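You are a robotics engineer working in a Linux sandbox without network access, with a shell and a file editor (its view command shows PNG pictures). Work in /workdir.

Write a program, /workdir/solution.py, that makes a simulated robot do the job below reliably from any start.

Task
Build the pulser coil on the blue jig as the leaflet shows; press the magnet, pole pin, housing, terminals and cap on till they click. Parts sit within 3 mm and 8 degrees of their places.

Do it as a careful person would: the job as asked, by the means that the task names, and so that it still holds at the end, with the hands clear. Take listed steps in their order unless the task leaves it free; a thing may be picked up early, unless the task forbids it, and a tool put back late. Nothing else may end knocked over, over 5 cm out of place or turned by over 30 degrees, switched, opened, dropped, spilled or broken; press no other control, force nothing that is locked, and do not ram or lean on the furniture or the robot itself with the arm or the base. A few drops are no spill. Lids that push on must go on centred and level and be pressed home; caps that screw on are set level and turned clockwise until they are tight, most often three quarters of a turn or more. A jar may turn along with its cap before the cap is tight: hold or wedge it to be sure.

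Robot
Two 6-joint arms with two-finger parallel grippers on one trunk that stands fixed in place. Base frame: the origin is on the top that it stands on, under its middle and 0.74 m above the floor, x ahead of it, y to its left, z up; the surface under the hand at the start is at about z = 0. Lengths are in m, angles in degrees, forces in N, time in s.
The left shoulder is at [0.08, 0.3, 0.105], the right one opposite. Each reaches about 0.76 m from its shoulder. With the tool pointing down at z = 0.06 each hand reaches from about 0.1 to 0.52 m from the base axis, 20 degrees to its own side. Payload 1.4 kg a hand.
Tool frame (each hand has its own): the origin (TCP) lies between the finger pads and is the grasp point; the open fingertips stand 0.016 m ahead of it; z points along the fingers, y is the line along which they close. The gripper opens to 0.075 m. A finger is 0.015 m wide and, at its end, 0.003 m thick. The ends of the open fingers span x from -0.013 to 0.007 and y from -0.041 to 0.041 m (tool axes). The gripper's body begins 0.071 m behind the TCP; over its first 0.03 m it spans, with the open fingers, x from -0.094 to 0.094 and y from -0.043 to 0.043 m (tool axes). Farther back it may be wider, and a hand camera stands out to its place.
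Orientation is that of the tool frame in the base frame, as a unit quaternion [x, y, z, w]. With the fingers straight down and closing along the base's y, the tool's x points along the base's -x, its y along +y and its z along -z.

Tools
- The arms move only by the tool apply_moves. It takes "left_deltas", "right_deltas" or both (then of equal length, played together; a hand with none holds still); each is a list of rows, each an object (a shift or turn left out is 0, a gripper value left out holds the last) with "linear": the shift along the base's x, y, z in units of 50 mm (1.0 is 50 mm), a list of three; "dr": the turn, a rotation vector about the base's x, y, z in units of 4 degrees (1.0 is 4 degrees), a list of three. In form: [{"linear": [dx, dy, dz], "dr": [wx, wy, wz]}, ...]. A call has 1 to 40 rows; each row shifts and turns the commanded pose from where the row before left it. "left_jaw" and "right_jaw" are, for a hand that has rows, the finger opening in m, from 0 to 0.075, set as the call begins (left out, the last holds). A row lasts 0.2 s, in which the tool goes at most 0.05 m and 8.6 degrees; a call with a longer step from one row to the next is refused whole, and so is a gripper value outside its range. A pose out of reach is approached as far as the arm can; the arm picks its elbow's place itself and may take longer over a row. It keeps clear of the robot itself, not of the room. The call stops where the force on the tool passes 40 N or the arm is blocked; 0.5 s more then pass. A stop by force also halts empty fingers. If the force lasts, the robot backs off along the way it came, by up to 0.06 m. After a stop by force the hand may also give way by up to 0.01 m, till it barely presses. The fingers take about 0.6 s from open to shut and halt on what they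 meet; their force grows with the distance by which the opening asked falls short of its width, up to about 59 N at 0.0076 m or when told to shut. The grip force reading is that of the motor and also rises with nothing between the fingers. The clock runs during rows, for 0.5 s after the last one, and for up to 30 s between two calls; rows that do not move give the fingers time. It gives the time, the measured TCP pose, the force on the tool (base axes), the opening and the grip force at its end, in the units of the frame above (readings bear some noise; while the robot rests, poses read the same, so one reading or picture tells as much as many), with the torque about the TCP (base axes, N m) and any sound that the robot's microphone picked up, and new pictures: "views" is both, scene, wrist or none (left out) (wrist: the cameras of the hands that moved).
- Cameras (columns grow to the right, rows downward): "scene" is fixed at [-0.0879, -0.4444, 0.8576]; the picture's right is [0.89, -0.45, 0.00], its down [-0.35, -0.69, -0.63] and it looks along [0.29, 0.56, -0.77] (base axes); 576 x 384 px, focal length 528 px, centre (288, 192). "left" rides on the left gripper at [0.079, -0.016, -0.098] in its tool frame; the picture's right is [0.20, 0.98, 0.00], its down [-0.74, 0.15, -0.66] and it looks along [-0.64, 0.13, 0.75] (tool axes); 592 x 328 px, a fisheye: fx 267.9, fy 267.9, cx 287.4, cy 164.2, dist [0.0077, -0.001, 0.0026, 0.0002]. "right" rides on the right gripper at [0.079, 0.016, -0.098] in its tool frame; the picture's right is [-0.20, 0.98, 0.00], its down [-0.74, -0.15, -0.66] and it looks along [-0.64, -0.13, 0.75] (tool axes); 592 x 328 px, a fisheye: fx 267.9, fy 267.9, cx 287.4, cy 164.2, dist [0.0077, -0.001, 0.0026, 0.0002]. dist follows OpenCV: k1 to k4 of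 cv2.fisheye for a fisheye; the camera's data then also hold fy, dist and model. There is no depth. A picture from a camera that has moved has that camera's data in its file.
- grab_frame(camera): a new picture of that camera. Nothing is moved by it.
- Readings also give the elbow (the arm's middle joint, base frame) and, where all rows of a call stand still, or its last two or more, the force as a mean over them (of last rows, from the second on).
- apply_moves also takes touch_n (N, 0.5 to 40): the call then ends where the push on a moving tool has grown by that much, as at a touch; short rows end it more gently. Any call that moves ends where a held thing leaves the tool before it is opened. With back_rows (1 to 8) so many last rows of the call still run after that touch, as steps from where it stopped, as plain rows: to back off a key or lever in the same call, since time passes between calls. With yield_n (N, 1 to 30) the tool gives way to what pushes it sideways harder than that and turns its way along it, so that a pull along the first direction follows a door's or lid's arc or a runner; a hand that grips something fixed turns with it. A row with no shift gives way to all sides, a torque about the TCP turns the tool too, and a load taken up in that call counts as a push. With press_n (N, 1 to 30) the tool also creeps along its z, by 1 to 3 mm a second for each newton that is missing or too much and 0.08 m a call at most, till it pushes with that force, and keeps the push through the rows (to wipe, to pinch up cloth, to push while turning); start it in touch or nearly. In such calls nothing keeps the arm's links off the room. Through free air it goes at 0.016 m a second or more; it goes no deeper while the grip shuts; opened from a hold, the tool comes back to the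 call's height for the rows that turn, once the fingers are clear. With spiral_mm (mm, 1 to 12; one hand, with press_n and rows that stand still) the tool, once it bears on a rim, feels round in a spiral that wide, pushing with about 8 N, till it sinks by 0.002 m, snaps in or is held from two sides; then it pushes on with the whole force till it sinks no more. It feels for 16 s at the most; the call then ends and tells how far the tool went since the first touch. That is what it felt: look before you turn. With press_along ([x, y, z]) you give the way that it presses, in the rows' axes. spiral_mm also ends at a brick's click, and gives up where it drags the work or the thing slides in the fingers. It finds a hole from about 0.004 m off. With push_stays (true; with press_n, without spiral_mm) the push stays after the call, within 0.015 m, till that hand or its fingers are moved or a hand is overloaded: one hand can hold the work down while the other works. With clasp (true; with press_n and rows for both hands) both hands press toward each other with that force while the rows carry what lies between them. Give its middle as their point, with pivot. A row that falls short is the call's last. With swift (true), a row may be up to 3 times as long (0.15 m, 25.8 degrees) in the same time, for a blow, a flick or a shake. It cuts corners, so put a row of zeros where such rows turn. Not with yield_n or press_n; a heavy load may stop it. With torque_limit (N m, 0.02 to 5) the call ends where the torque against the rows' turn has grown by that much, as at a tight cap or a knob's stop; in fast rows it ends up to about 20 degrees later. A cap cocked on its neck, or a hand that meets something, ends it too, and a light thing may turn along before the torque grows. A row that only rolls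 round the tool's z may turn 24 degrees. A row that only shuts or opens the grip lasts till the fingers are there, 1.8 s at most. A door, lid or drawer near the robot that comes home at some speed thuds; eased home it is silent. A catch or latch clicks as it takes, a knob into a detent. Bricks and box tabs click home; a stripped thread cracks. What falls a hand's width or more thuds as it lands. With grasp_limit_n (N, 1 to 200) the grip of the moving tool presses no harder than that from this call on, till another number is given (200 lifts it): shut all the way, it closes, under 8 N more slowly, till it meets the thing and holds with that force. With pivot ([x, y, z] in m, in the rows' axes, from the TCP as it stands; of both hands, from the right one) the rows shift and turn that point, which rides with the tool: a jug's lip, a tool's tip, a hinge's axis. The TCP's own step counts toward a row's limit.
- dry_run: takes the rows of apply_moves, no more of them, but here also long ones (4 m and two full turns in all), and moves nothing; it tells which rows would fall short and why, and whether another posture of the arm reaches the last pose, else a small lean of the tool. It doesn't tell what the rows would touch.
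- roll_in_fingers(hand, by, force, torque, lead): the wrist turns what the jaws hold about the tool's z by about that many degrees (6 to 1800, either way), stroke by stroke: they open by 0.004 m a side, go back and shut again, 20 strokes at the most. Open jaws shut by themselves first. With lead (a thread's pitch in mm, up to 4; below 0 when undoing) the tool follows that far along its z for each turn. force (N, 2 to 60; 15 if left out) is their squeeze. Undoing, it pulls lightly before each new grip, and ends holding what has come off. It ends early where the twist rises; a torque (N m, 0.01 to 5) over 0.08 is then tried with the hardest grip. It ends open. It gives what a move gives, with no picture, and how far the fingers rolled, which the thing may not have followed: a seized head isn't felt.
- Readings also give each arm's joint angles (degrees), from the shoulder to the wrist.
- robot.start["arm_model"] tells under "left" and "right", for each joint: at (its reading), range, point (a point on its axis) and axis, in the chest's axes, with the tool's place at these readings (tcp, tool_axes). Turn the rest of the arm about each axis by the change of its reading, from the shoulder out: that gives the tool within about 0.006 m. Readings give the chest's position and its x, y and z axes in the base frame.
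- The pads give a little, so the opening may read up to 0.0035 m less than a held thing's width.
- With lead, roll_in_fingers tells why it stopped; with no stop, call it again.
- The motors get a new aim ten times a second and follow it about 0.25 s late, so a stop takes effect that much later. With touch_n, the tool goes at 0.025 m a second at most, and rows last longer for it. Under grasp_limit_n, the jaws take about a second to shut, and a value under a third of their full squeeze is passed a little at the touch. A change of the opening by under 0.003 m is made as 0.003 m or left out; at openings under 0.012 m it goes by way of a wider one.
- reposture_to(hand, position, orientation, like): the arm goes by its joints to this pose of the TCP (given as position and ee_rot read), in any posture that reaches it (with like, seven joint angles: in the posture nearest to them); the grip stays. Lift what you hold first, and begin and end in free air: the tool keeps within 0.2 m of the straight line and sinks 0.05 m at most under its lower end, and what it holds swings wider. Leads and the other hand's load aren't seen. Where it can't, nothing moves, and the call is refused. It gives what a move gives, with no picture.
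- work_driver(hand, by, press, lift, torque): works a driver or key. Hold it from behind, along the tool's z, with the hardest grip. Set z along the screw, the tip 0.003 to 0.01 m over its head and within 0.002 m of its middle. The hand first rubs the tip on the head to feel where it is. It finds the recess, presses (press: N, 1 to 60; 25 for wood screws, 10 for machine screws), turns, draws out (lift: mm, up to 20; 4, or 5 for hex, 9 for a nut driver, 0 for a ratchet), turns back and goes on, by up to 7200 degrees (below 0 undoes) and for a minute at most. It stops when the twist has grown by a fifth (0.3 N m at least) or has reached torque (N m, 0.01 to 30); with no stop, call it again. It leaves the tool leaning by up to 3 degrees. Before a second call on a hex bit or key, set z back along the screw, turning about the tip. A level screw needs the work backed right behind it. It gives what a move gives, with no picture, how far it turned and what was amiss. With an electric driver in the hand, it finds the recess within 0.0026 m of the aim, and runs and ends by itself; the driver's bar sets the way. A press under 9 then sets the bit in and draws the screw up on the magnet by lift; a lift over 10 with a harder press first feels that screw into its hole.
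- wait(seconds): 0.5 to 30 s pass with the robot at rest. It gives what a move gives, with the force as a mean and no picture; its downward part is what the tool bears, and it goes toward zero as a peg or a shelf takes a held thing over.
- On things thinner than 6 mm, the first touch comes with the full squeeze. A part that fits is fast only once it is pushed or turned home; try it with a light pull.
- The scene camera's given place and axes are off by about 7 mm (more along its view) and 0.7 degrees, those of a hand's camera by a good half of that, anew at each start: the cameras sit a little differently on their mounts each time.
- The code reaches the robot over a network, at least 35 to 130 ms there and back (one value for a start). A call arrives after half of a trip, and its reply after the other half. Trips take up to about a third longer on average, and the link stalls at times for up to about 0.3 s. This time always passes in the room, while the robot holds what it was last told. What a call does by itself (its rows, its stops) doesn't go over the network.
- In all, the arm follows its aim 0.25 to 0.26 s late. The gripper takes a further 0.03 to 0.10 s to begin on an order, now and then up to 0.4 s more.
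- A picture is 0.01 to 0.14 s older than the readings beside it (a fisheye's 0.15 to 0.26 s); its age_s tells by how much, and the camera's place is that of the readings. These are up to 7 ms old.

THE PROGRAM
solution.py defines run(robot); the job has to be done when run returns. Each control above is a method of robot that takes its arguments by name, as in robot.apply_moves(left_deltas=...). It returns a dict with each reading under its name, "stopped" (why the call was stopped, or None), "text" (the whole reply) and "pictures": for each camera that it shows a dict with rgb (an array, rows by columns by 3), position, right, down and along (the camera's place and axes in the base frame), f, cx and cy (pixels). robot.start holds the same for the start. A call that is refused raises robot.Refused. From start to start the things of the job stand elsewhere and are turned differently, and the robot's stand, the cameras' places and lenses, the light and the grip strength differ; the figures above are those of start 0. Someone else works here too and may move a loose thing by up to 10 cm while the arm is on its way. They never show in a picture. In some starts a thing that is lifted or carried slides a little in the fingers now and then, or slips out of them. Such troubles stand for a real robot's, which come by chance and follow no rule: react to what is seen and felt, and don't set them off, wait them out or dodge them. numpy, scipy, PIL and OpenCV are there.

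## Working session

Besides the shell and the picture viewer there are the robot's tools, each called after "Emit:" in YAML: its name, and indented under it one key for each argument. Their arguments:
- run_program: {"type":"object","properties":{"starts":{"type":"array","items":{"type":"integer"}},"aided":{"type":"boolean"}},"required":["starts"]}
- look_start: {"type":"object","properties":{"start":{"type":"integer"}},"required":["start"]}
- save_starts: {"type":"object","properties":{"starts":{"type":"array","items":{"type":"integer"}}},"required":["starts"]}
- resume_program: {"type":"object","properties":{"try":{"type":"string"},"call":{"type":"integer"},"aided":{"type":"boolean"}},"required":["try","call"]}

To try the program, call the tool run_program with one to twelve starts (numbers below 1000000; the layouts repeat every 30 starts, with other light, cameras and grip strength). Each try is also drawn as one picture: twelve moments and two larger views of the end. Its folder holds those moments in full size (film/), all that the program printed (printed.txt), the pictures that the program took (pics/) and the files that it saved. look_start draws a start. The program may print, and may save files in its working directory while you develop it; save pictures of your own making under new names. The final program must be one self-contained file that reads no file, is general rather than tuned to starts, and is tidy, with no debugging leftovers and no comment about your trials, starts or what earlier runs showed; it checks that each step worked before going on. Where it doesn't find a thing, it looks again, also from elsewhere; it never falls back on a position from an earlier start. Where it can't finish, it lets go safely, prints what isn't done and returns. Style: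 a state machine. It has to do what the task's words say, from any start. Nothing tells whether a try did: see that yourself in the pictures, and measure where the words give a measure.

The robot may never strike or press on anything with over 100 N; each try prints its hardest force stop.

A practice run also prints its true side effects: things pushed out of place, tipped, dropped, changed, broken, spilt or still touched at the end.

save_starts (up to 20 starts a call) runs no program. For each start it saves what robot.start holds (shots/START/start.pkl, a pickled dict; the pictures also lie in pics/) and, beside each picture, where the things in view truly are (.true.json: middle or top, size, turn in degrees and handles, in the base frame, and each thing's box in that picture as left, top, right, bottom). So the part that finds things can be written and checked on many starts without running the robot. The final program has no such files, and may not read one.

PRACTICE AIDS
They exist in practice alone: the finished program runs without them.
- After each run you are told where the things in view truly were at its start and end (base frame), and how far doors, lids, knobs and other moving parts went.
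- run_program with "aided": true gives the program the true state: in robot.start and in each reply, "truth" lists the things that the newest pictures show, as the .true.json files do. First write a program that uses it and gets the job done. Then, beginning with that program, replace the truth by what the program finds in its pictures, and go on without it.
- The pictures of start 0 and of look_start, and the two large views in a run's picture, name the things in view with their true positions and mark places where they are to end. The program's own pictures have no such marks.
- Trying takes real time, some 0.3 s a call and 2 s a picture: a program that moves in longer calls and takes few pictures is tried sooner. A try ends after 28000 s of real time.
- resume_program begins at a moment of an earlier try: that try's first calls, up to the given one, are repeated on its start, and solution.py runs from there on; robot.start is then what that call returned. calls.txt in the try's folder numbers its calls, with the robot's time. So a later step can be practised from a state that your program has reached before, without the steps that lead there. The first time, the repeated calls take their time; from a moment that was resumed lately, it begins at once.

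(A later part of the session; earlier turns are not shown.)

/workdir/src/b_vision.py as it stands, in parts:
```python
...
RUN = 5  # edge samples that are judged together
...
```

Emit:
run_program:
  starts: [74,66,61,64,71,79,80,85,89,75]
  aided: true

```text
start 74: the program ran to its end; ended at 1229 s after 801 calls; force stops 0; side effects: none; picture: runs/018_start74/film.png
truly, at the start (base frame, m): coil bracket middle [0.387, -0.137, 0.006], turned -124.0 degrees; wound bobbin middle [0.177, 0.064, 0.007], turned -155.0 degrees; round magnet middle [0.421, 0.029, 0.005], turned 94.0 degrees; pole pin middle [0.351, 0.172, 0.022], turned -131.0 degrees; coil housing middle [0.408, 0.079, 0.015], turned -21.0 degrees; green terminal middle [0.368, 0.068, 0.005], turned 103.0 degrees; green terminal middle [0.37, 0.086, 0.005], turned 131.0 degrees; red pole cap middle [0.216, -0.118, 0.015], turned 140.0 degrees; yellow plug middle [0.401, 0.332, 0.007], turned -90.0 degrees; yellow plug middle [0.401, 0.388, 0.007], turned -90.0 degrees; yellow lead middle [0.285, 0.36, 0.003]; long parts board middle [0.327, 0.173, 0.005], turned -86.0 degrees; white plug middle [0.401, 0.452, 0.007], turned -90.0 degrees; white plug middle [0.401, 0.508, 0.007], turned -90.0 degrees; white lead middle [0.285, 0.48, 0.003]; green plug middle [0.401, 0.57, 0.006], turned -90.0 degrees
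truly, at the end (base frame, m): coil bracket middle [0.34, 0.01, 0.022], turned -90.0 degrees; coil housing middle [0.34, 0.01, 0.038], turned 91.0 degrees; green terminal middle [0.368, 0.068, 0.005], turned 103.0 degrees; green terminal middle [0.34, 0.025, 0.059], turned -55.0 degrees; red pole cap middle [0.216, -0.118, 0.015], turned 140.0 degrees; long parts board middle [0.327, 0.173, 0.005], turned -86.0 degrees; short parts board middle [0.229, -0.088, 0.009], turned -69.0 degrees; yellow lead middle [0.285, 0.36, 0.003]; yellow plug middle [0.401, 0.332, 0.007], turned -90.0 degrees; yellow plug middle [0.401, 0.388, 0.007], turned -90.0 degrees; white lead middle [0.285, 0.48, 0.003]; white plug middle [0.401, 0.452, 0.007], turned -90.0 degrees
terminal: it doesn't click with this end down
terminal: the fingers don't get down beside it
terminal: the fingers don't get down beside it
terminal: the fingers don't get down beside it
terminal: the fingers don't get down beside it
terminal: the fingers don't get down beside it
terminal: the fingers don't get down beside it
terminal: the fingers don't get down beside it
terminal: the fingers don't get down beside it
, line 731, in call
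    reply = getattr(self.robot, control)(**arguments)
  File "solution.py", line 1966, in f
    if self.n > 800 or time.time() - self.t0 > 2100: raise RuntimeError('dev cap')
                                                     ^^^^^^^^^^^^^^^^^^^^^^^^^^^^^
RuntimeError: dev cap

start 66: the program ran to its end; ended at 817 s after 557 calls; force stops 0; side effects: none; picture: runs/018_start66/film.png
truly, at the start (base frame, m): coil bracket middle [0.273, 0.149, 0.015], turned -170.0 degrees; wound bobbin middle [0.433, -0.016, 0.007], turned -69.0 degrees; round magnet middle [0.39, 0.108, 0.014], turned -31.0 degrees; pole pin middle [0.492, 0.15, 0.013], turned -168.0 degrees; coil housing middle [0.275, -0.239, 0.024], turned -115.0 degrees; green terminal middle [0.477, 0.002, 0.013], turned 44.0 degrees; green terminal middle [0.383, -0.028, 0.013], turned 144.0 degrees; red pole cap middle [0.243, 0.007, 0.006], turned 165.0 degrees; yellow plug middle [0.401, 0.332, 0.007], turned -90.0 degrees; yellow plug middle [0.401, 0.388, 0.007], turned -90.0 degrees; yellow lead middle [0.285, 0.36, 0.003]; long parts board middle [0.323, 0.177, 0.005], turned -100.0 degrees; white plug middle [0.401, 0.452, 0.007], turned -90.0 degrees; short parts board middle [0.271, -0.187, 0.009], turned -75.0 degrees; white plug middle [0.401, 0.508, 0.007], turned -90.0 degrees; white lead middle [0.285, 0.48, 0.003]
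truly, at the end (base frame, m): coil bracket middle [0.34, 0.01, 0.022], turned 91.0 degrees; coil housing middle [0.34, 0.01, 0.038], turned -89.0 degrees; green terminal middle [0.34, 0.026, 0.059], turned 16.0 degrees; green terminal middle [0.34, -0.005, 0.059], turned 56.0 degrees; red pole cap middle [0.34, 0.01, 0.06], turned 139.0 degrees; yellow lead middle [0.285, 0.36, 0.003]; short parts board middle [0.271, -0.187, 0.009], turned -75.0 degrees; long parts board middle [0.323, 0.177, 0.005], turned -100.0 degrees
housing: the right arm was stopped
The coil is built.

start 61: the program ran to its end; ended at 607 s after 435 calls; force stops 0; side effects: none; picture: runs/018_start61/film.png
truly, at the start (base frame, m): coil bracket middle [0.392, -0.068, 0.006], turned 28.0 degrees; wound bobbin middle [0.425, -0.141, 0.007], turned 24.0 degrees; round magnet middle [0.355, -0.006, 0.005], turned -88.0 degrees; pole pin middle [0.085, 0.052, 0.013], turned -124.0 degrees; coil housing middle [0.27, -0.379, 0.023], turned 85.0 degrees; green terminal middle [0.306, -0.008, 0.013], turned -82.0 degrees; green terminal middle [0.219, 0.011, 0.013], turned -177.0 degrees; red pole cap middle [0.348, 0.102, 0.015], turned -72.0 degrees; yellow plug middle [0.351, 0.288, 0.007], turned -90.0 degrees; white plug middle [0.351, 0.352, 0.007], turned -90.0 degrees; yellow plug middle [0.351, 0.232, 0.007], turned -90.0 degrees; short parts board middle [0.318, -0.294, 0.009], turned -76.0 degrees; white plug middle [0.351, 0.408, 0.007], turned -90.0 degrees; yellow lead middle [0.235, 0.26, 0.003]; green plug middle [0.351, 0.47, 0.006], turned -90.0 degrees; white lead middle [0.235, 0.38, 0.003]
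truly, at the end (base frame, m): coil bracket middle [0.29, -0.09, 0.022], turned 90.0 degrees; coil housing middle [0.29, -0.09, 0.038], turned 90.0 degrees; green terminal middle [0.29, -0.074, 0.059], turned -38.0 degrees; green terminal middle [0.29, -0.105, 0.059], turned -149.0 degrees; red pole cap middle [0.29, -0.09, 0.06], turned -131.0 degrees; short parts board middle [0.318, -0.294, 0.009], turned -76.0 degrees; yellow plug middle [0.351, 0.288, 0.007], turned -90.0 degrees; yellow lead middle [0.235, 0.26, 0.003]; long parts board middle [0.317, 0.105, 0.005], turned -77.0 degrees; wiring chart middle [0.59, 0.5, 0.18], turned -90.0 degrees; coil leaflet middle [0.567, -0.069, 0.133], turned -88.0 degrees
The coil is built.

start 64: the program ran to its end; ended at 1040 s after 772 calls; force stops 0; side effects: none; picture: runs/018_start64/film.png
truly, at the start (base frame, m): coil bracket middle [0.376, 0.203, 0.012], turned 65.0 degrees; wound bobbin middle [0.194, -0.068, 0.007], turned -65.0 degrees; round magnet middle [0.156, 0.218, 0.005], turned 30.0 degrees; pole pin middle [0.406, 0.007, 0.013], turned 57.0 degrees; coil housing middle [0.421, -0.19, 0.015], turned 107.0 degrees; green terminal middle [0.356, -0.049, 0.013], turned 94.0 degrees; green terminal middle [0.389, -0.261, 0.013], turned 8.0 degrees; red pole cap middle [0.403, -0.035, 0.006], turned -99.0 degrees; yellow plug middle [0.351, 0.282, 0.007], turned -90.0 degrees; yellow plug middle [0.351, 0.338, 0.007], turned -90.0 degrees; white plug middle [0.351, 0.402, 0.007], turned -90.0 degrees; short parts board middle [0.29, -0.21, 0.009], turned -90.0 degrees; yellow lead middle [0.235, 0.31, 0.003]; white plug middle [0.351, 0.458, 0.007], turned -90.0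 degrees; white lead middle [0.235, 0.43, 0.003]; long parts board middle [0.267, 0.113, 0.005], turned -83.0 degrees
truly, at the end (base frame, m): coil bracket middle [0.29, -0.04, 0.022], turned 90.0 degrees; wound bobbin middle [0.29, -0.039, 0.043], turned -77.0 degrees; round magnet middle [0.29, -0.04, 0.028], turned -14.0 degrees; pole pin middle [0.29, -0.04, 0.046], turned 73.0 degrees; coil housing middle [0.29, -0.04, 0.038], turned 90.0 degrees; green terminal middle [0.29, -0.024, 0.059], turned 139.0 degrees; green terminal middle [0.29, -0.055, 0.059], turned 97.0 degrees; red pole cap middle [0.29, -0.039, 0.06], turned -68.0 degrees; yellow plug middle [0.351, 0.338, 0.007], turned -90.0 degrees; yellow lead middle [0.235, 0.31, 0.003]; white plug middle [0.351, 0.402, 0.007], turned -90.0 degrees; white lead middle [0.235, 0.43, 0.003]; white plug middle [0.351, 0.458, 0.007], turned -90.0 degrees; short parts board middle [0.29, -0.21, 0.009], turned -90.0 degrees; green plug middle [0.351, 0.52, 0.006], turned -90.0 degrees; long parts board middle [0.267, 0.113, 0.005], turned -83.0 degrees
magnet: the right arm was stopped
pole pin: the left arm was stopped
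pole pin: it isn't in sight
housing: it doesn't go into its seat
The coil is built.

start 71: the program ran to its end; ended at 829 s after 597 calls; force stops 0; side effects: none; picture: runs/018_start71/film.png
truly, at the start (base frame, m): coil bracket middle [0.449, -0.03, 0.006], turned 47.0 degrees; wound bobbin middle [0.454, 0.078, 0.007], turned 79.0 degrees; round magnet middle [0.277, 0.14, 0.014], turned -87.0 degrees; pole pin middle [0.417, 0.051, 0.013], turned -6.0 degrees; coil housing middle [0.264, -0.225, 0.015], turned -22.0 degrees; green terminal middle [0.302, 0.041, 0.013], turned 57.0 degrees; green terminal middle [0.496, 0.124, 0.013], turned 98.0 degrees; red pole cap middle [0.495, 0.074, 0.006], turned -105.0 degrees; yellow plug middle [0.401, 0.332, 0.007], turned -90.0 degrees; yellow plug middle [0.401, 0.388, 0.007], turned -90.0 degrees; yellow lead middle [0.285, 0.36, 0.003]; white plug middle [0.401, 0.452, 0.007], turned -90.0 degrees; long parts board middle [0.296, 0.171, 0.005], turned -90.0 degrees; white plug middle [0.401, 0.508, 0.007], turned -90.0 degrees; white lead middle [0.285, 0.48, 0.003]; short parts board middle [0.218, -0.126, 0.009], turned -106.0 degrees
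truly, at the end (base frame, m): coil bracket middle [0.34, 0.01, 0.022], turned 90.0 degrees; pole pin middle [0.341, 0.01, 0.046], turned -65.0 degrees; coil housing middle [0.34, 0.01, 0.038], turned -90.0 degrees; green terminal middle [0.341, 0.026, 0.059], turned -5.0 degrees; green terminal middle [0.34, -0.005, 0.059], turned 8.0 degrees; red pole cap middle [0.341, 0.01, 0.06], turned -122.0 degrees; yellow lead middle [0.285, 0.36, 0.003]; yellow plug middle [0.401, 0.332, 0.007], turned -90.0 degrees; yellow plug middle [0.401, 0.388, 0.007], turned -90.0 degrees; white lead middle [0.285, 0.48, 0.003]; white plug middle [0.401, 0.452, 0.007], turned -90.0 degrees; long parts board middle [0.296, 0.171, 0.005], turned -90.0 degrees; white plug middle [0.401, 0.508, 0.007], turned -90.0 degrees; short parts board middle [0.218, -0.126, 0.009], turned -106.0 degrees; green plug middle [0.401, 0.57, 0.006], turned -90.0 degrees; wiring chart middle [0.64, 0.6, 0.18], turned -90.0 degrees
cap: it doesn't go into its seat
The coil is built.

start 79: the program ran to its end; ended at 1231 s after 801 calls; force stops 0; side effects: pc cap is still touched; picture: runs/018_start79/film.png
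truly, at the start (base frame, m): coil bracket middle [0.275, 0.156, 0.015], turned -82.0 degrees; wound bobbin middle [0.151, -0.083, 0.007], turned -66.0 degrees; round magnet middle [0.427, -0.014, 0.005], turned -26.0 degrees; pole pin middle [0.271, -0.045, 0.013], turned -53.0 degrees; coil housing middle [0.416, -0.075, 0.015], turned -121.0 degrees; green terminal middle [0.348, 0.007, 0.013], turned 40.0 degrees; green terminal middle [0.27, -0.112, 0.013], turned 7.0 degrees; red pole cap middle [0.34, -0.027, 0.013], turned 13.0 degrees; yellow plug middle [0.401, 0.288, 0.007], turned -90.0 degrees; white plug middle [0.401, 0.352, 0.007], turned -90.0 degrees; yellow plug middle [0.401, 0.232, 0.007], turned -90.0 degrees; short parts board middle [0.34, -0.26, 0.009], turned -90.0 degrees; white plug middle [0.401, 0.408, 0.007], turned -90.0 degrees; yellow lead middle [0.285, 0.26, 0.003]; white lead middle [0.285, 0.38, 0.003]; green plug middle [0.401, 0.47, 0.006], turned -90.0 degrees
truly, at the end (base frame, m): coil bracket middle [0.34, -0.09, 0.022], turned -91.0 degrees; coil housing middle [0.34, -0.09, 0.038], turned -91.0 degrees; green terminal middle [0.339, -0.105, 0.059], turned 69.0 degrees; green terminal middle [0.341, -0.074, 0.059], turned -3.0 degrees; red pole cap middle [0.34, -0.089, 0.061], turned 79.0 degrees; white lead middle [0.285, 0.38, 0.003]; yellow lead middle [0.285, 0.26, 0.003]; white plug middle [0.401, 0.352, 0.007], turned -90.0 degrees; yellow plug middle [0.401, 0.288, 0.007], turned -90.0 degrees; white plug middle [0.401, 0.408, 0.007], turned -90.0 degrees; short parts board middle [0.34, -0.26, 0.009], turned -90.0 degrees; green plug middle [0.401, 0.47, 0.006], turned -90.0 degrees; long parts board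 middle [0.364, 0.12, 0.005], turned -97.0 degrees; coil leaflet middle [0.603, -0.057, 0.133], turned -92.0 degrees; wiring chart middle [0.64, 0.5, 0.18], turned -90.0 degrees
magnet: it doesn't go into its seat
cap: the fingers don't get down beside it
cap: it doesn't click
cap: it doesn't go into its seat
, line 731, in call
    reply = getattr(self.robot, control)(**arguments)
  File "solution.py", line 1966, in f
    if self.n > 800 or time.time() - self.t0 > 2100: raise RuntimeError('dev cap')
                                                     ^^^^^^^^^^^^^^^^^^^^^^^^^^^^^
RuntimeError: dev cap

start 80: the program ran to its end; ended at 904 s after 801 calls; force stops 0; side effects: none; picture: runs/018_start80/film.png
truly, at the start (base frame, m): coil bracket middle [0.263, 0.206, 0.012], turned -19.0 degrees; wound bobbin middle [0.385, -0.097, 0.007], turned -157.0 degrees; round magnet middle [0.415, 0.02, 0.005], turned -86.0 degrees; pole pin middle [0.18, 0.049, 0.013], turned 39.0 degrees; coil housing middle [0.452, -0.244, 0.015], turned -12.0 degrees; green terminal middle [0.288, 0.044, 0.005], turned -90.0 degrees; green terminal middle [0.203, -0.225, 0.022], turned -91.0 degrees; red pole cap middle [0.473, -0.005, 0.006], turned -160.0 degrees; yellow plug middle [0.401, 0.332, 0.007], turned -90.0 degrees; long parts board middle [0.379, 0.216, 0.005], turned -79.0 degrees; yellow plug middle [0.401, 0.388, 0.007], turned -90.0 degrees; yellow lead middle [0.285, 0.36, 0.003]; white plug middle [0.401, 0.452, 0.007], turned -90.0 degrees; short parts board middle [0.251, -0.167, 0.009], turned -92.0 degrees; white plug middle [0.401, 0.508, 0.007], turned -90.0 degrees; white lead middle [0.285, 0.48, 0.003]
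truly, at the end (base frame, m): coil bracket middle [0.341, 0.01, 0.022], turned -90.0 degrees; pole pin middle [0.341, 0.01, 0.046], turned 55.0 degrees; coil housing middle [0.341, 0.01, 0.038], turned -90.0 degrees; green terminal middle [0.341, 0.025, 0.059], turned -1.0 degrees; green terminal middle [0.203, -0.225, 0.022], turned -91.0 degrees; red pole cap middle [0.473, -0.005, 0.006], turned -160.0 degrees; yellow lead middle [0.285, 0.36, 0.003]; yellow plug middle [0.401, 0.332, 0.007], turned -90.0 degrees; yellow plug middle [0.401, 0.388, 0.007], turned -90.0 degrees; white lead middle [0.285, 0.48, 0.003]; long parts board middle [0.379, 0.216, 0.005], turned -79.0 degrees; white plug middle [0.401, 0.452, 0.007], turned -90.0 degrees; short parts board middle [0.251, -0.167, 0.009], turned -92.0 degrees; white plug middle [0.401, 0.508, 0.007], turned -90.0 degrees; green plug middle [0.401, 0.57, 0.006], turned -90.0 degrees; wiring chart middle [0.64, 0.6, 0.18], turned -90.0 degrees
terminal: the right arm was stopped
terminal: it isn't in sight
terminal: the right arm was stopped
terminal: the right arm was stopped
terminal: the right arm was stopped
terminal: the right arm was stopped
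terminal: the right arm was stopped
terminal: the right arm was stopped
terminal: the right arm was stopped
terminal: the right arm was stopped
terminal: the right arm was stopped
terminal: the right arm was stopped
, line 731, in call
    reply = getattr(self.robot, control)(**arguments)
  File "solution.py", line 1966, in f
    if self.n > 800 or time.time() - self.t0 > 2100: raise RuntimeError('dev cap')
                                                     ^^^^^^^^^^^^^^^^^^^^^^^^^^^^^
RuntimeError: dev cap

start 85: the program ran to its end; ended at 1223 s after 616 calls; force stops 0; side effects: none; picture: runs/018_start85/film.png
truly, at the start (base frame, m): coil bracket middle [0.341, 0.065, 0.006], turned 23.0 degrees; wound bobbin middle [0.25, 0.292, 0.007], turned 82.0 degrees; round magnet middle [0.155, 0.051, 0.005], turned -116.0 degrees; pole pin middle [0.207, -0.06, 0.005], turned 86.0 degrees; coil housing middle [0.319, 0.146, 0.024], turned -144.0 degrees; green terminal middle [0.127, -0.185, 0.013], turned 81.0 degrees; green terminal middle [0.352, -0.115, 0.013], turned -44.0 degrees; red pole cap middle [0.171, 0.087, 0.006], turned -136.0 degrees; yellow plug middle [0.301, 0.332, 0.007], turned -90.0 degrees; yellow plug middle [0.301, 0.388, 0.007], turned -90.0 degrees; white plug middle [0.301, 0.452, 0.007], turned -90.0 degrees; long parts board middle [0.25, 0.18, 0.005], turned -90.0 degrees; short parts board middle [0.24, -0.16, 0.009], turned -90.0 degrees; yellow lead middle [0.185, 0.36, 0.003]; white plug middle [0.301, 0.508, 0.007], turned -90.0 degrees; white lead middle [0.185, 0.48, 0.003]
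truly, at the end (base frame, m): coil bracket middle [0.24, 0.01, 0.022], turned -91.0 degrees; wound bobbin middle [0.25, 0.292, 0.007], turned 82.0 degrees; round magnet middle [0.24, 0.01, 0.028], turned -102.0 degrees; pole pin middle [0.207, -0.06, 0.005], turned 86.0 degrees; coil housing middle [0.281, 0.132, 0.024], turned 174.0 degrees; green terminal middle [0.352, -0.115, 0.013], turned -44.0 degrees; red pole cap middle [0.171, 0.087, 0.006], turned -136.0 degrees; yellow plug middle [0.301, 0.332, 0.007], turned -90.0 degrees; yellow plug middle [0.301, 0.388, 0.007], turned -90.0 degrees; yellow lead middle [0.185, 0.36, 0.003]; white plug middle [0.301, 0.452, 0.007], turned -90.0 degrees; white plug middle [0.301, 0.508, 0.007], turned -90.0 degrees; white lead middle [0.185, 0.48, 0.003]; long parts board middle [0.25, 0.18, 0.005], turned -90.0 degrees; short parts board middle [0.24, -0.16, 0.009], turned -90.0 degrees; green plug middle [0.301, 0.57, 0.006], turned -90.0 degrees
pole pin: it isn't in sight
pole pin: the fingers don't get down beside it
pole pin: the fingers don't get down beside it
pole pin: it isn't in sight
pole pin: the left arm was stopped
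pole pin: it isn't in sight
pole pin: it isn't in sight
pole pin: something holds the right arm back
pole pin: something holds the right arm back
pole pin: something holds the right arm back
pole pin: it isn't in sight
pole pin: neither hand can take it where it lies
pole pin: it isn't in sight
Not done: pole pin, bobbin, housing, terminal, terminal, cap

start 89: the program ran to its end; ended at 1272 s after 778 calls; force stops 0; side effects: none; picture: runs/018_start89/film.png
truly, at the start (base frame, m): coil bracket middle [0.241, -0.012, 0.006], turned 91.0 degrees; wound bobbin middle [0.531, 0.266, 0.007], turned -115.0 degrees; round magnet middle [0.482, 0.013, 0.005], turned 142.0 degrees; pole pin middle [0.383, 0.069, 0.005], turned -94.0 degrees; coil housing middle [0.195, -0.126, 0.015], turned 19.0 degrees; green terminal middle [0.478, 0.058, 0.013], turned 46.0 degrees; green terminal middle [0.196, 0.05, 0.013], turned -46.0 degrees; red pole cap middle [0.463, -0.093, 0.006], turned 2.0 degrees; yellow plug middle [0.401, 0.332, 0.007], turned -90.0 degrees; yellow plug middle [0.401, 0.388, 0.007], turned -90.0 degrees; long parts board middle [0.35, 0.18, 0.005], turned -90.0 degrees; yellow lead middle [0.285, 0.36, 0.003]; short parts board middle [0.34, -0.16, 0.009], turned -90.0 degrees; white plug middle [0.401, 0.452, 0.007], turned -90.0 degrees; white plug middle [0.401, 0.508, 0.007], turned -90.0 degrees; white lead middle [0.285, 0.48, 0.003]
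truly, at the end (base frame, m): coil bracket middle [0.34, 0.01, 0.022], turned 90.0 degrees; pole pin middle [0.341, 0.01, 0.046], turned 54.0 degrees; coil housing middle [0.34, 0.01, 0.038], turned 90.0 degrees; green terminal middle [0.341, 0.026, 0.059], turned -42.0 degrees; green terminal middle [0.34, -0.005, 0.059], turned -75.0 degrees; red pole cap middle [0.341, 0.01, 0.06], turned 78.0 degrees; yellow lead middle [0.285, 0.36, 0.003]; yellow plug middle [0.401, 0.332, 0.007], turned -90.0 degrees; yellow plug middle [0.401, 0.388, 0.007], turned -90.0 degrees; white lead middle [0.285, 0.48, 0.003]; white plug middle [0.401, 0.452, 0.007], turned -90.0 degrees; long parts board middle [0.35, 0.18, 0.005], turned -90.0 degrees; short parts board middle [0.339, -0.157, 0.009], turned -91.0 degrees; wiring chart middle [0.64, 0.6, 0.18], turned -90.0 degrees
pole pin: the fingers don't get down beside it
pole pin: the fingers don't get down beside it
pole pin: the fingers don't get down beside it
The coil is built.

start 75: the program ran to its end; ended at 947 s after 676 calls; force stops 0; side effects: none; picture: runs/018_start75/film.png
truly, at the start (base frame, m): coil bracket middle [0.302, 0.242, 0.015], turned -167.0 degrees; wound bobbin middle [0.062, -0.064, 0.007], turned 172.0 degrees; round magnet middle [0.049, 0.088, 0.005], turned -138.0 degrees; pole pin middle [0.085, 0.136, 0.013], turned 128.0 degrees; coil housing middle [0.354, 0.096, 0.02], turned 131.0 degrees; green terminal middle [0.381, -0.036, 0.013], turned 22.0 degrees; green terminal middle [0.363, -0.133, 0.013], turned 36.0 degrees; red pole cap middle [0.298, 0.092, 0.006], turned 165.0 degrees; yellow plug middle [0.301, 0.332, 0.007], turned -90.0 degrees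; yellow plug middle [0.301, 0.388, 0.007], turned -90.0 degrees; white plug middle [0.301, 0.452, 0.007], turned -90.0 degrees; long parts board middle [0.25, 0.18, 0.005], turned -90.0 degrees; short parts board middle [0.24, -0.16, 0.009], turned -90.0 degrees; yellow lead middle [0.185, 0.36, 0.003]; white plug middle [0.301, 0.508, 0.007], turned -90.0 degrees; white lead middle [0.185, 0.48, 0.003]
truly, at the end (base frame, m): coil bracket middle [0.24, 0.01, 0.022], turned 90.0 degrees; coil housing middle [0.24, 0.01, 0.038], turned 90.0 degrees; green terminal middle [0.24, -0.006, 0.059], turned 21.0 degrees; green terminal middle [0.24, 0.025, 0.059], turned 49.0 degrees; red pole cap middle [0.24, 0.01, 0.06], turned 134.0 degrees; yellow plug middle [0.301, 0.332, 0.007], turned -90.0 degrees; yellow plug middle [0.301, 0.388, 0.007], turned -90.0 degrees; yellow lead middle [0.185, 0.36, 0.003]; white plug middle [0.301, 0.452, 0.007], turned -90.0 degrees; white lead middle [0.185, 0.48, 0.003]; white plug middle [0.301, 0.508, 0.007], turned -90.0 degrees; long parts board middle [0.25, 0.18, 0.005], turned -90.0 degrees; short parts board middle [0.24, -0.16, 0.009], turned -90.0 degrees; green plug middle [0.301, 0.57, 0.006], turned -90.0 degrees; wiring chart middle [0.54, 0.6, 0.18], turned -90.0 degrees; coil leaflet middle [0.51, 0.007, 0.133], turned -91.0 degrees
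magnet: it doesn't go into its seat
pole pin: the left arm was stopped
pole pin: the right arm was stopped
bobbin: the left arm was stopped
The coil is built.
```

```bash
cd /workdir; for r in runs/018*; do n=${r#runs/}; echo "-- $n $(tail -1 $r/dbg.txt)"; dev/d $n 400 | grep "## \(apply\|repos\)\|^\[[0-9]*\] ==" | grep -v "heard: snap$" | grep -B1 "##" | grep -v "^--" | sed 's/ cpu.*//; s/## apply_moves//; s/approached as far as the arm can://; s/(1 is at the shoulder)//' | cut -c1-190 | head -8; done
```

```text
-- 018_start61 [435] real 933 s cpu 106
-- 018_start64 [772] real 1474 s cpu 173
[101] == INSPECT magnet
[108]  right hand out of reach,  row 3 (row 3: the arm would meet the other arm; short by 0.001 m and 6.0 degrees)
[208] == INSPECT pole pin
[229]  left hand out of reach,  row 5 (row 5: the arm would meet the robot's body; short by 0.001 m and 4.0 degrees)
-- 018_start66 [557] real 1261 s cpu 135
[274] == CARRY housing
[275]  stopped in row 12 (right hand): the held thing left the tool; the commanded pose is now the measured one stopped in row 12 (right hand): the held thing left the tool; the commanded po
-- 018_start71 [597] real 1248 s cpu 114
-- 018_start74 [801] real 1517 s cpu 142
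-- 018_start75 [676] real 1310 s cpu 146
[277] == GRASP pole pin
[302]  stopped in row 5 (left hand): the held thing left the tool; the commanded pose is now the measured one stopped in row 5 (left hand): the held thing left the tool; the commanded pose i
[313] == GRASP pole pin
[318]  right hand out of reach,  row 4 (row 4: the arm would meet the other arm; short by 0.007 m and 0.0 degrees)
[368] == INSPECT bobbin
[375]  stopped in row 3 (left hand): the arm was blocked (arm near the robot's body); the commanded pose is now the measured one left hand out of reach,  row 3 (row 3: the arm would meet the
-- 018_start79 [801] real 1851 s cpu 150
[528] == INSERT cap
[532]  heard: pop
[538]  heard: pop
[695] == PRESS cap
[696]  heard: pop
[699]  heard: snap, snap, snap, pop
[700] == INSERT cap
[704]  heard: pop
-- 018_start80 [801] real 1314 s cpu 137
[286] == INSPECT terminal
[291]  right hand out of reach,  row 4 (row 4: the arm would meet the robot's body; short by 0.001 m and 6.0 degrees)
[372] == INSPECT terminal
[377]  right hand out of reach,  row 2 (row 2: the arm would meet the robot's body; short by 0.002 m and 7.0 degrees)
[417] == INSPECT terminal
[426]  right hand out of reach,  row 10 (row 10: the arm would meet the robot's body; short by 0.001 m and 7.0 degrees)
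[466] == INSPECT terminal
[471]  right hand out of reach,  row 1 (row 1: the arm would meet the robot's body; short by 0.001 m and 4.0 degrees)
-- 018_start85 [616] real 1686 s cpu 520
[288] == INSPECT pole pin
[299]  left hand out of reach,  row 7 (row 7: the arm would meet the robot's body; short by 0.005 m and 5.0 degrees)
-- 018_start89 [778] real 1698 s cpu 283
```

```bash
cd /workdir && cat > dev/s <<'E'
#!/bin/bash
# dev/s RUN : state/setback overview in one line
/workdir/dev/d $1 400 | grep "^\[[0-9]*\] \(==\|!!!\)" | grep -v "RELEASE\|CHECK\|RECOVER" | sed 's/ cpu.*//; s/\] == /:/; s/\] !!! setback/!/; s/^\[//; s/INSPECT/I/; s/GRASP.*/G/; s/CARRY.*/C/; s/INSERT.*/N/; s/PRESS.*/P/; s/SET_DOWN.*/D/; s/SURVEY.*/SURVEY/' | tr '\n' ' '; echo
E
cat > dev/q <<'E'
#!/bin/bash
# dev/q RUN a b [exclude]: compact log
/workdir/dev/r $1 $2 $3 "${4:-xxx}" 300 | sed -E 's/ (ok|NO) sc ([0-9.]+) su ([0-9]+) \[[^]]*\]/ \1 \2/; s/ tilt / t/; s/(off \[[^ ]+ [^ ]+ [^ ]+) [^]]*\] F \[[^ ]+ [^ ]+ ([^]]*)\]/\1] F\2/; s/ w [0-9.]+//; s/ [lr] see / /; s/\. / /g; s/\.\]/]/g' | cut -c1-170
E
chmod +x dev/s dev/q; for n in 64 71 75 79; do echo -n "$n: "; dev/s 018_start$n; done
```

```text
64: 0:FIND_JIG bracket 0:CALIBRATE bracket 26:SURVEY 63:I bracket 70:G 85:C 89:N 96:P 101:I magnet 108! the right arm was stopped 110:SURVEY 148:I magnet 165:G 188:C 194:N 203:P 208:I pole pin 229! the left arm was stopped 229:I pole pin 239:I pole pin 239! it isn't in sight 239:SURVEY 277:I pole pin 287:G 307:C 312:N 321:P 327:I bobbin 333:G 352:C 359:N 378:P 383:I housing 389:G 403:C 407:N 493! it doesn't go into its seat 495:D 505:I housing 514:G 531:C 535:N 576:P 583:I terminal 589:G 613:C 620:N 627:P 634:I terminal 640:G 666:C 673:N 686:P 692:I cap 698:G 717:C 723:N 763:P 771:FINISH 
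71: 0:FIND_JIG bracket 0:CALIBRATE bracket 26:SURVEY 63:I bracket 69:G 81:C 85:N 92:P 97:I magnet 104:G 125:C 130:N 137:P 142:I pole pin 148:G 169:C 175:N 186:P 192:I bobbin 198:G 217:C 223:N 230:P 235:I housing 242:G 258:C 262:N 276:P 282:I terminal 289:G 312:C 318:N 328:P 334:I terminal 341:G 364:C 369:N 389:P 395:I cap 401:G 423:C 430:N 450:P 455:N 506:P 511:N 511! it doesn't go into its seat 513:D 519:I cap 528:G 550:C 555:N 591:P 596:FINISH 
75: 0:FIND_JIG bracket 0:CALIBRATE bracket 26:SURVEY 63:I bracket 70:G 83:C 87:N 94:P 99:I magnet 108:G 129:C 135:N 201! it doesn't go into its seat 203:D 212:I magnet 222:G 244:C 250:N 265:P 270:I pole pin 277:G 302! the left arm was stopped 306:I pole pin 313:G 318! the right arm was stopped 318:I pole pin 329:G 352:C 358:N 362:P 368:I bobbin 375! the left arm was stopped 377:SURVEY 412:I bobbin 425:G 447:C 453:N 464:P 469:I housing 475:G 490:C 494:N 512:P 519:I terminal 526:G 550:C 557:N 568:P 574:I terminal 580:G 603:C 610:N 621:P 627:I cap 634:G 652:C 658:N 670:P 675:FINISH 
79: 0:FIND_JIG bracket 0:CALIBRATE bracket 26:SURVEY 63:I bracket 70:G 83:C 87:N 98:P 103:I magnet 110:G 127:C 133:N 190! it doesn't go into its seat 192:D 198:I magnet 208:G 224:C 229:N 235:P 240:I pole pin 246:G 268:C 274:N 280:P 286:I bobbin 293:G 314:C 319:N 327:P 332:I housing 338:G 354:C 358:N 370:P 376:I terminal 382:G 404:C 409:N 421:P 427:I terminal 434:G 457:C 462:N 472:P 478:I cap 484:G 499! the fingers don't get down beside it 500:I cap 506:G 522:C 528:N 559:P 564:N 568:P 573:N 577:P 582:N 586:P 591:N 595:P 600:N 604:P 609! it doesn't click 611:D 617:I cap 627:G 649:C 654:N 686:P 691:N 695:P 700:N 727:P 732:N 736:P 741:N 747:P 752:N 752! it doesn't go into its seat 754:D 760:I cap 769:G 791:C 796:N 
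```

```bash
cd /workdir && dev/q 018_start64 389 450 "bracket" | head -26; echo; dev/q 018_start75 108 175 bracket | head -28; echo; dev/q 018_start79 110 165 bracket | head -26
```

```text
[389] lead housing 0.13 [133 -149 15] t0
[389] == GRASP housing
[391] plan right at [416.5 -188 15.2] t0 lean -10 heading 17 55 cost 2.29 risk 0.02 seat heading 1
[393] housing ok 0.65 at [133.3 -148.8 15] t0.6 true [131 -150 15] 0
[399] housing ok 0.59 at [133.3 -148.7 15] t0.7 true [131 -150 15] 0
[403] grip 44.40 43.3 
[403] == CARRY housing
[405] housing ok 0.75 at [-1.5 0.8 74.9] t0.0 true [-1 1 76] 1
[405] housing ok 0.75 at [-1.4 0.8 74.9] t0.0 true [-1 1 76] 1
[407] housing ok 0.74 at [-0.5 0.3 69.4] t0.2 true [-1 1 70] 1
[407] == INSERT housing
[411] lowered off [1.2 -0.3 25.4] F3.9
[412] housing ok 0.73 at [-0.8 -0.1 63.2] t0.9 true [-1 0 64] 0
[416] lowered off [-0.3 0.9 24.9] F3.6
[420] lowered off [-0.6 -0.1 25.3] F3.7
[433] lowered off [1.1 0.3 4.5] F4.8
[436] lowered off [0.4 -0.1 4.6] F2.9
[437] housing ok 0.77 at [-1 -0.1 42.7] t0.3 true [-1 0 44] 1
[441] lowered off [-0.5 0.4 5] F2.3
[445] lowered off [-1 0.9 4.9] F2.7
[448] lowered off [-0.8 -0.2 4.9] F4.1

[108] lead magnet 0.25 [-192 83 5] t0
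[108] lead pole pin -0.06 [-247 50 5] t100 h-124
[108] == GRASP magnet
[110] plan right at [58 89.2 4.8] t0 lean 0 heading -270 24 cost 1.92 risk 0.00 seat heading 58
[112] magnet ok 0.80 at [-190.4 85 4.9] t0.0 true [-191 78 5] 0
[118] magnet ok 0.61 at [-190.2 85.1 4.9] t0.0 true [-191 78 5] 0
[121] floor True tips [4.7 5.4] [-0.5 -2.2 2.5] 6.80
[129] grip 12.50 40.1 
[129] == CARRY magnet
[131] magnet ok 0.71 at [-4.6 3.3 45] t0.5 true [-5 1 48] 1
[131] magnet ok 0.72 at [-5.1 2.5 46.4] t0.6 true [-5 1 48] 1
[134] lowered off [-4.6 1.6 2] F4.2
[135] magnet ok 0.68 at [-5.7 -0.4 32.3] t1.3 true [-6 -1 33] 1
[135] == INSERT magnet
[141] lowered off [0.4 1.3 4.3] F3.6
[142] magnet ok 0.59 at [-0 0.4 32.1] t0.1 true [0 -0 33] 1
[145] lowered off [0.4 0 3.4] F4.4
[148] lowered off [-0.2 -0.8 3.5] F4.6
[151] lowered off [0.1 0.3 3.7] F4.2
[154] lowered off [2 0.1 3.5] F3.7
[155] magnet ok 0.41 at [1.8 -0.6 32] t0.2 true [1 -1 33] 1
[158] lowered off [0.7 1 4.1] F5.3
[161] lowered off [-0.2 -0.7 3.9] F2.9
[164] lowered off [-1.6 -0.5 3.9] F4.5
[167] lowered off [-0.2 -0.8 3.9] F4.
[168] magnet ok 0.68 at [0.1 -1.6 32.3] t0.2 true [0 -2 33] 1
[171] lowered off [1.6 -0 3.9] F4.6
[174] lowered off [1.6 0.6 4.3] F3.9

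[110] lead magnet 0.19 [86 78 5] t0
[110] == GRASP magnet
[112] plan right at [429.5 -9.4 4.8] t0 lean 0 heading -240 24 cost 3.64 risk 0.03 seat heading 31
[114] magnet ok 0.62 at [84.9 79.1 4.8] t0.0 true [87 76 5] 0
[120] magnet ok 0.62 at [84.9 79.2 4.8] t0.0 true [87 76 5] 0
[123] floor True tips [4.7 5.2] [0.1 1 4.3] 7.00
[127] grip 12.60 42.1 
[127] == CARRY magnet
[129] magnet ok 0.59 at [-5.5 5.4 42.1] t0.9 true [-6 4 45] 1
[129] magnet ok 0.63 at [-6.3 5 43.6] t0.9 true [-6 4 45] 1
[132] lowered off [-4.5 4.4 2] F6.1
[133] magnet ok 0.78 at [-6.4 3 32.4] t0.6 true [-6 2 33] 0
[133] == INSERT magnet
[138] lowered off [-0.1 0.2 4.4] F5.6
[139] magnet ok 0.60 at [-1.2 -0.4 32.5] t0.4 true [-1 -1 33] 0
[142] lowered off [0.6 -0.2 3.5] F3.9
[144] lowered off [0.4 0.4 3.5] F5.6
[147] lowered off [1 -0.2 3.6] F6.5
[150] lowered off [0.8 0.2 3.5] F6.2
[151] magnet ok 0.78 at [0.1 -0.4 31.9] t0.2 true [0 -1 32] 0
[154] lowered off [0.4 0.7 3.8] F6.
[157] lowered off [-0.9 0.3 4.3] F5.3
[159] lowered off [-1.3 -0.4 3.9] F5.3
[162] lowered off [-1.2 -1.5 4.2] F5.9
[163] magnet ok 0.81 at [-2.5 -2 32.4] t0.8 true [-3 -3 33] 1
```

```bash
cd /workdir && dev/q 018_start71 401 480 "bracket" | head -40; echo; dev/q 018_start79 484 566 "bracket\|lead" | head -44
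```

```text
[401] lead cap 0.38 [156 62 6] t0
[401] == GRASP cap
[403] plan left at [501.4 64.1 5.9] t0 lean -20 heading -29 24 cost 6.22 risk 0.01 seat heading -91
[405] cap ok 0.72 at [155.1 61.3 5.8] t0.0 true [155 64 6] 0
[411] cap ok 0.56 at [155.7 61.3 5.8] t0.0 true [155 64 6] 0
[415] floor True tips [0.7 5.9] [-0.2 -0.7 3.9] 7.50
[423] grip 12.20 41.1 
[423] == CARRY cap
[425] cap ok 0.85 at [8.8 3.2 75.3] t0.4 true [9 1 75] 0
[425] cap ok 0.87 at [8.9 1.9 74.3] t0.4 true [9 1 75] 0
[425] housing ok 0.79 at [-0.1 0.2 37.8] t0.2 true [0 -0 38] 0
[429] lowered off [8.6 0.8 0.4] F4.8
[430] cap ok 0.65 at [8.6 4.5 62.7] t0.9 true [9 -0 60] 1
[430] housing ok 0.78 at [-0.2 0.2 38] t0.2 true [0 -0 38] 0
[430] == INSERT cap
[435] lowered off [1.7 -0 4.8] F4.3
[436] cap ok 0.72 at [2.4 1.2 65.1] t1.1 true [3 -3 62] 2
[436] housing NO 0.15 at [-0.2 -0.2 38] t0.2 true [-3 -1 39] 8
[438] lowered off [-4.9 -2.3 6.7] F4.6
[439] cap ok 0.67 at [-5 -2.4 67.5] t0.6 true [-5 -7 65] 2
[439] housing NO 0.14 at [0.2 -0.8 38] t0.2 true [-7 -1 40] 18
[441] lowered off [-4.2 0.2 6.4] F3.5
[442] cap ok 0.75 at [-4.9 -1.7 67.3] t0.9 true [-5 -6 65] 2
[442] housing NO 0.15 at [0.2 -1.1 38] t0.2 true [-6 -1 40] 17
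[445] lowered off [0.7 -3.2 6.5] F3.7
[446] cap ok 0.77 at [0.5 -4.4 67.1] t0.6 true [1 -9 65] 3
[446] housing NO 0.13 at [0.1 -1.2 38] t0.3 true [-4 -1 40] 13
[449] lowered off [1.2 0.2 5.1] F4.2
[450] cap ok 0.65 at [0.8 -1.6 65.5] t0.3 true [1 -6 63] 2
[450] housing NO 0.13 at [0.2 -1.3 38] t0.3 true [-4 -1 40] 11
[450] == PRESS cap
[451] push 10 off [6.7 3.8 1.6] F8.9
[452] push 17 off [6.7 4.3 1.4] F16.4
[453] push 23 off [5.8 5 0.8] F20.2
[454] push 29 off [4.1 6.8 -4.2] F24.6
[455] push 1 off [6.4 3.2 0.8] F1.3
[455] == INSERT cap
[458] lowered off [6 3 0.9] F4.
[459] cap ok 0.75 at [7.9 2.9 61.7] t1.5 true [8 -2 60] 0
[459] housing ok 0.72 at [-0.6 -0.8 38] t0.4 true [-1 -1 38] 1

[484] == GRASP cap
[486] plan right at [344.1 -19.2 5.8] t0 lean 0 heading 59 24 cost 5.47 risk 2.49 seat heading -269
[488] cap ok 0.76 at [1.3 67.1 5.9] t0.0 true [0 63 13] 1
[494] cap ok 0.78 at [1.6 67 5.9] t0.0 true [0 63 13] 1
[499] !!! setback the fingers don't get down beside it
[499] == RECOVER cap
[500] == INSPECT cap
[506] == GRASP cap
[508] plan right at [342.3 -19.1 5.8] t0 lean 0 heading -270 24 cost 5.48 risk 1.41 seat heading -269
[510] cap ok 0.73 at [-1.3 67.9 5.9] t0.0 true [0 63 13] 1
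[515] cap ok 0.70 at [-1.3 68 5.9] t0.0 true [0 63 13] 1
[522] grip 12.10 41.5 
[522] == CARRY cap
[524] cap ok 0.62 at [-5.4 -1 72.5] t0.4 true [-6 -4 79] 1
[524] cap ok 0.72 at [-5.3 -3.5 76] t0.4 true [-6 -4 79] 1
[524] housing ok 0.62 at [1.1 -0.3 38.3] t1.0 true [0 0 38] 0
[527] lowered off [-5.7 -1.9 0.9] F7.6
[528] cap ok 0.82 at [-4.7 -3.9 63.5] t0.4 true [-6 -6 69] 0
[528] housing ok 0.73 at [1.2 -0.6 38.3] t0.9 true [1 0 38] 0
[528] == INSERT cap
[532] ## heard: pop
[535] lowered off [4.3 4.6 -1.4] F6.2
[536] cap ok 0.76 at [5.5 3.5 58.8] t1.4 true [4 1 64] 1
[536] housing ok 0.44 at [1.4 -0.4 38.3] t0.9 true [2 0 39] 4
[538] ## heard: pop
[539] lowered off [1.5 2.4 -3.2] F7.4
[540] cap ok 0.92 at [3 2 57.6] t0.3 true [2 0 63] 0
[540] housing ok 0.82 at [1.1 -0.5 38.4] t0.9 true [1 0 38] 0
[542] lowered off [1.8 2 -3.1] F7.1
[543] cap ok 0.92 at [2.9 1.6 57.6] t0.4 true [1 -1 63] 0
[543] housing ok 0.81 at [1.2 -0.7 38.4] t0.8 true [0 0 38] 0
[546] lowered off [1.6 1.6 -2.7] F7.2
[547] cap ok 0.91 at [2.9 0.9 57.8] t0.4 true [1 -1 63] 0
[547] housing ok 0.79 at [1.2 -1 38.5] t0.8 true [0 0 38] 0
[549] lowered off [1.8 1.8 -2.6] F8.1
[550] cap ok 0.91 at [2.9 0.8 57.9] t0.4 true [1 -1 63] 0
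[550] housing ok 0.77 at [1.3 -1.2 38.5] t0.8 true [0 0 38] 0
[552] lowered off [1.3 1.7 -2.8] F9.4
[553] cap ok 0.90 at [2.9 0.5 57.8] t0.2 true [1 -2 63] 1
[553] housing ok 0.78 at [1.3 -1.4 38.6] t0.8 true [0 -1 38] 0
[555] lowered off [1.3 2.2 -2.7] F5.4
[556] cap ok 0.95 at [2.8 0.4 58] t1.3 true [1 -2 63] 2
[556] housing ok 0.74 at [1.4 -1.5 38.6] t0.8 true [0 -1 38] 0
[557] ## heard: snap
```

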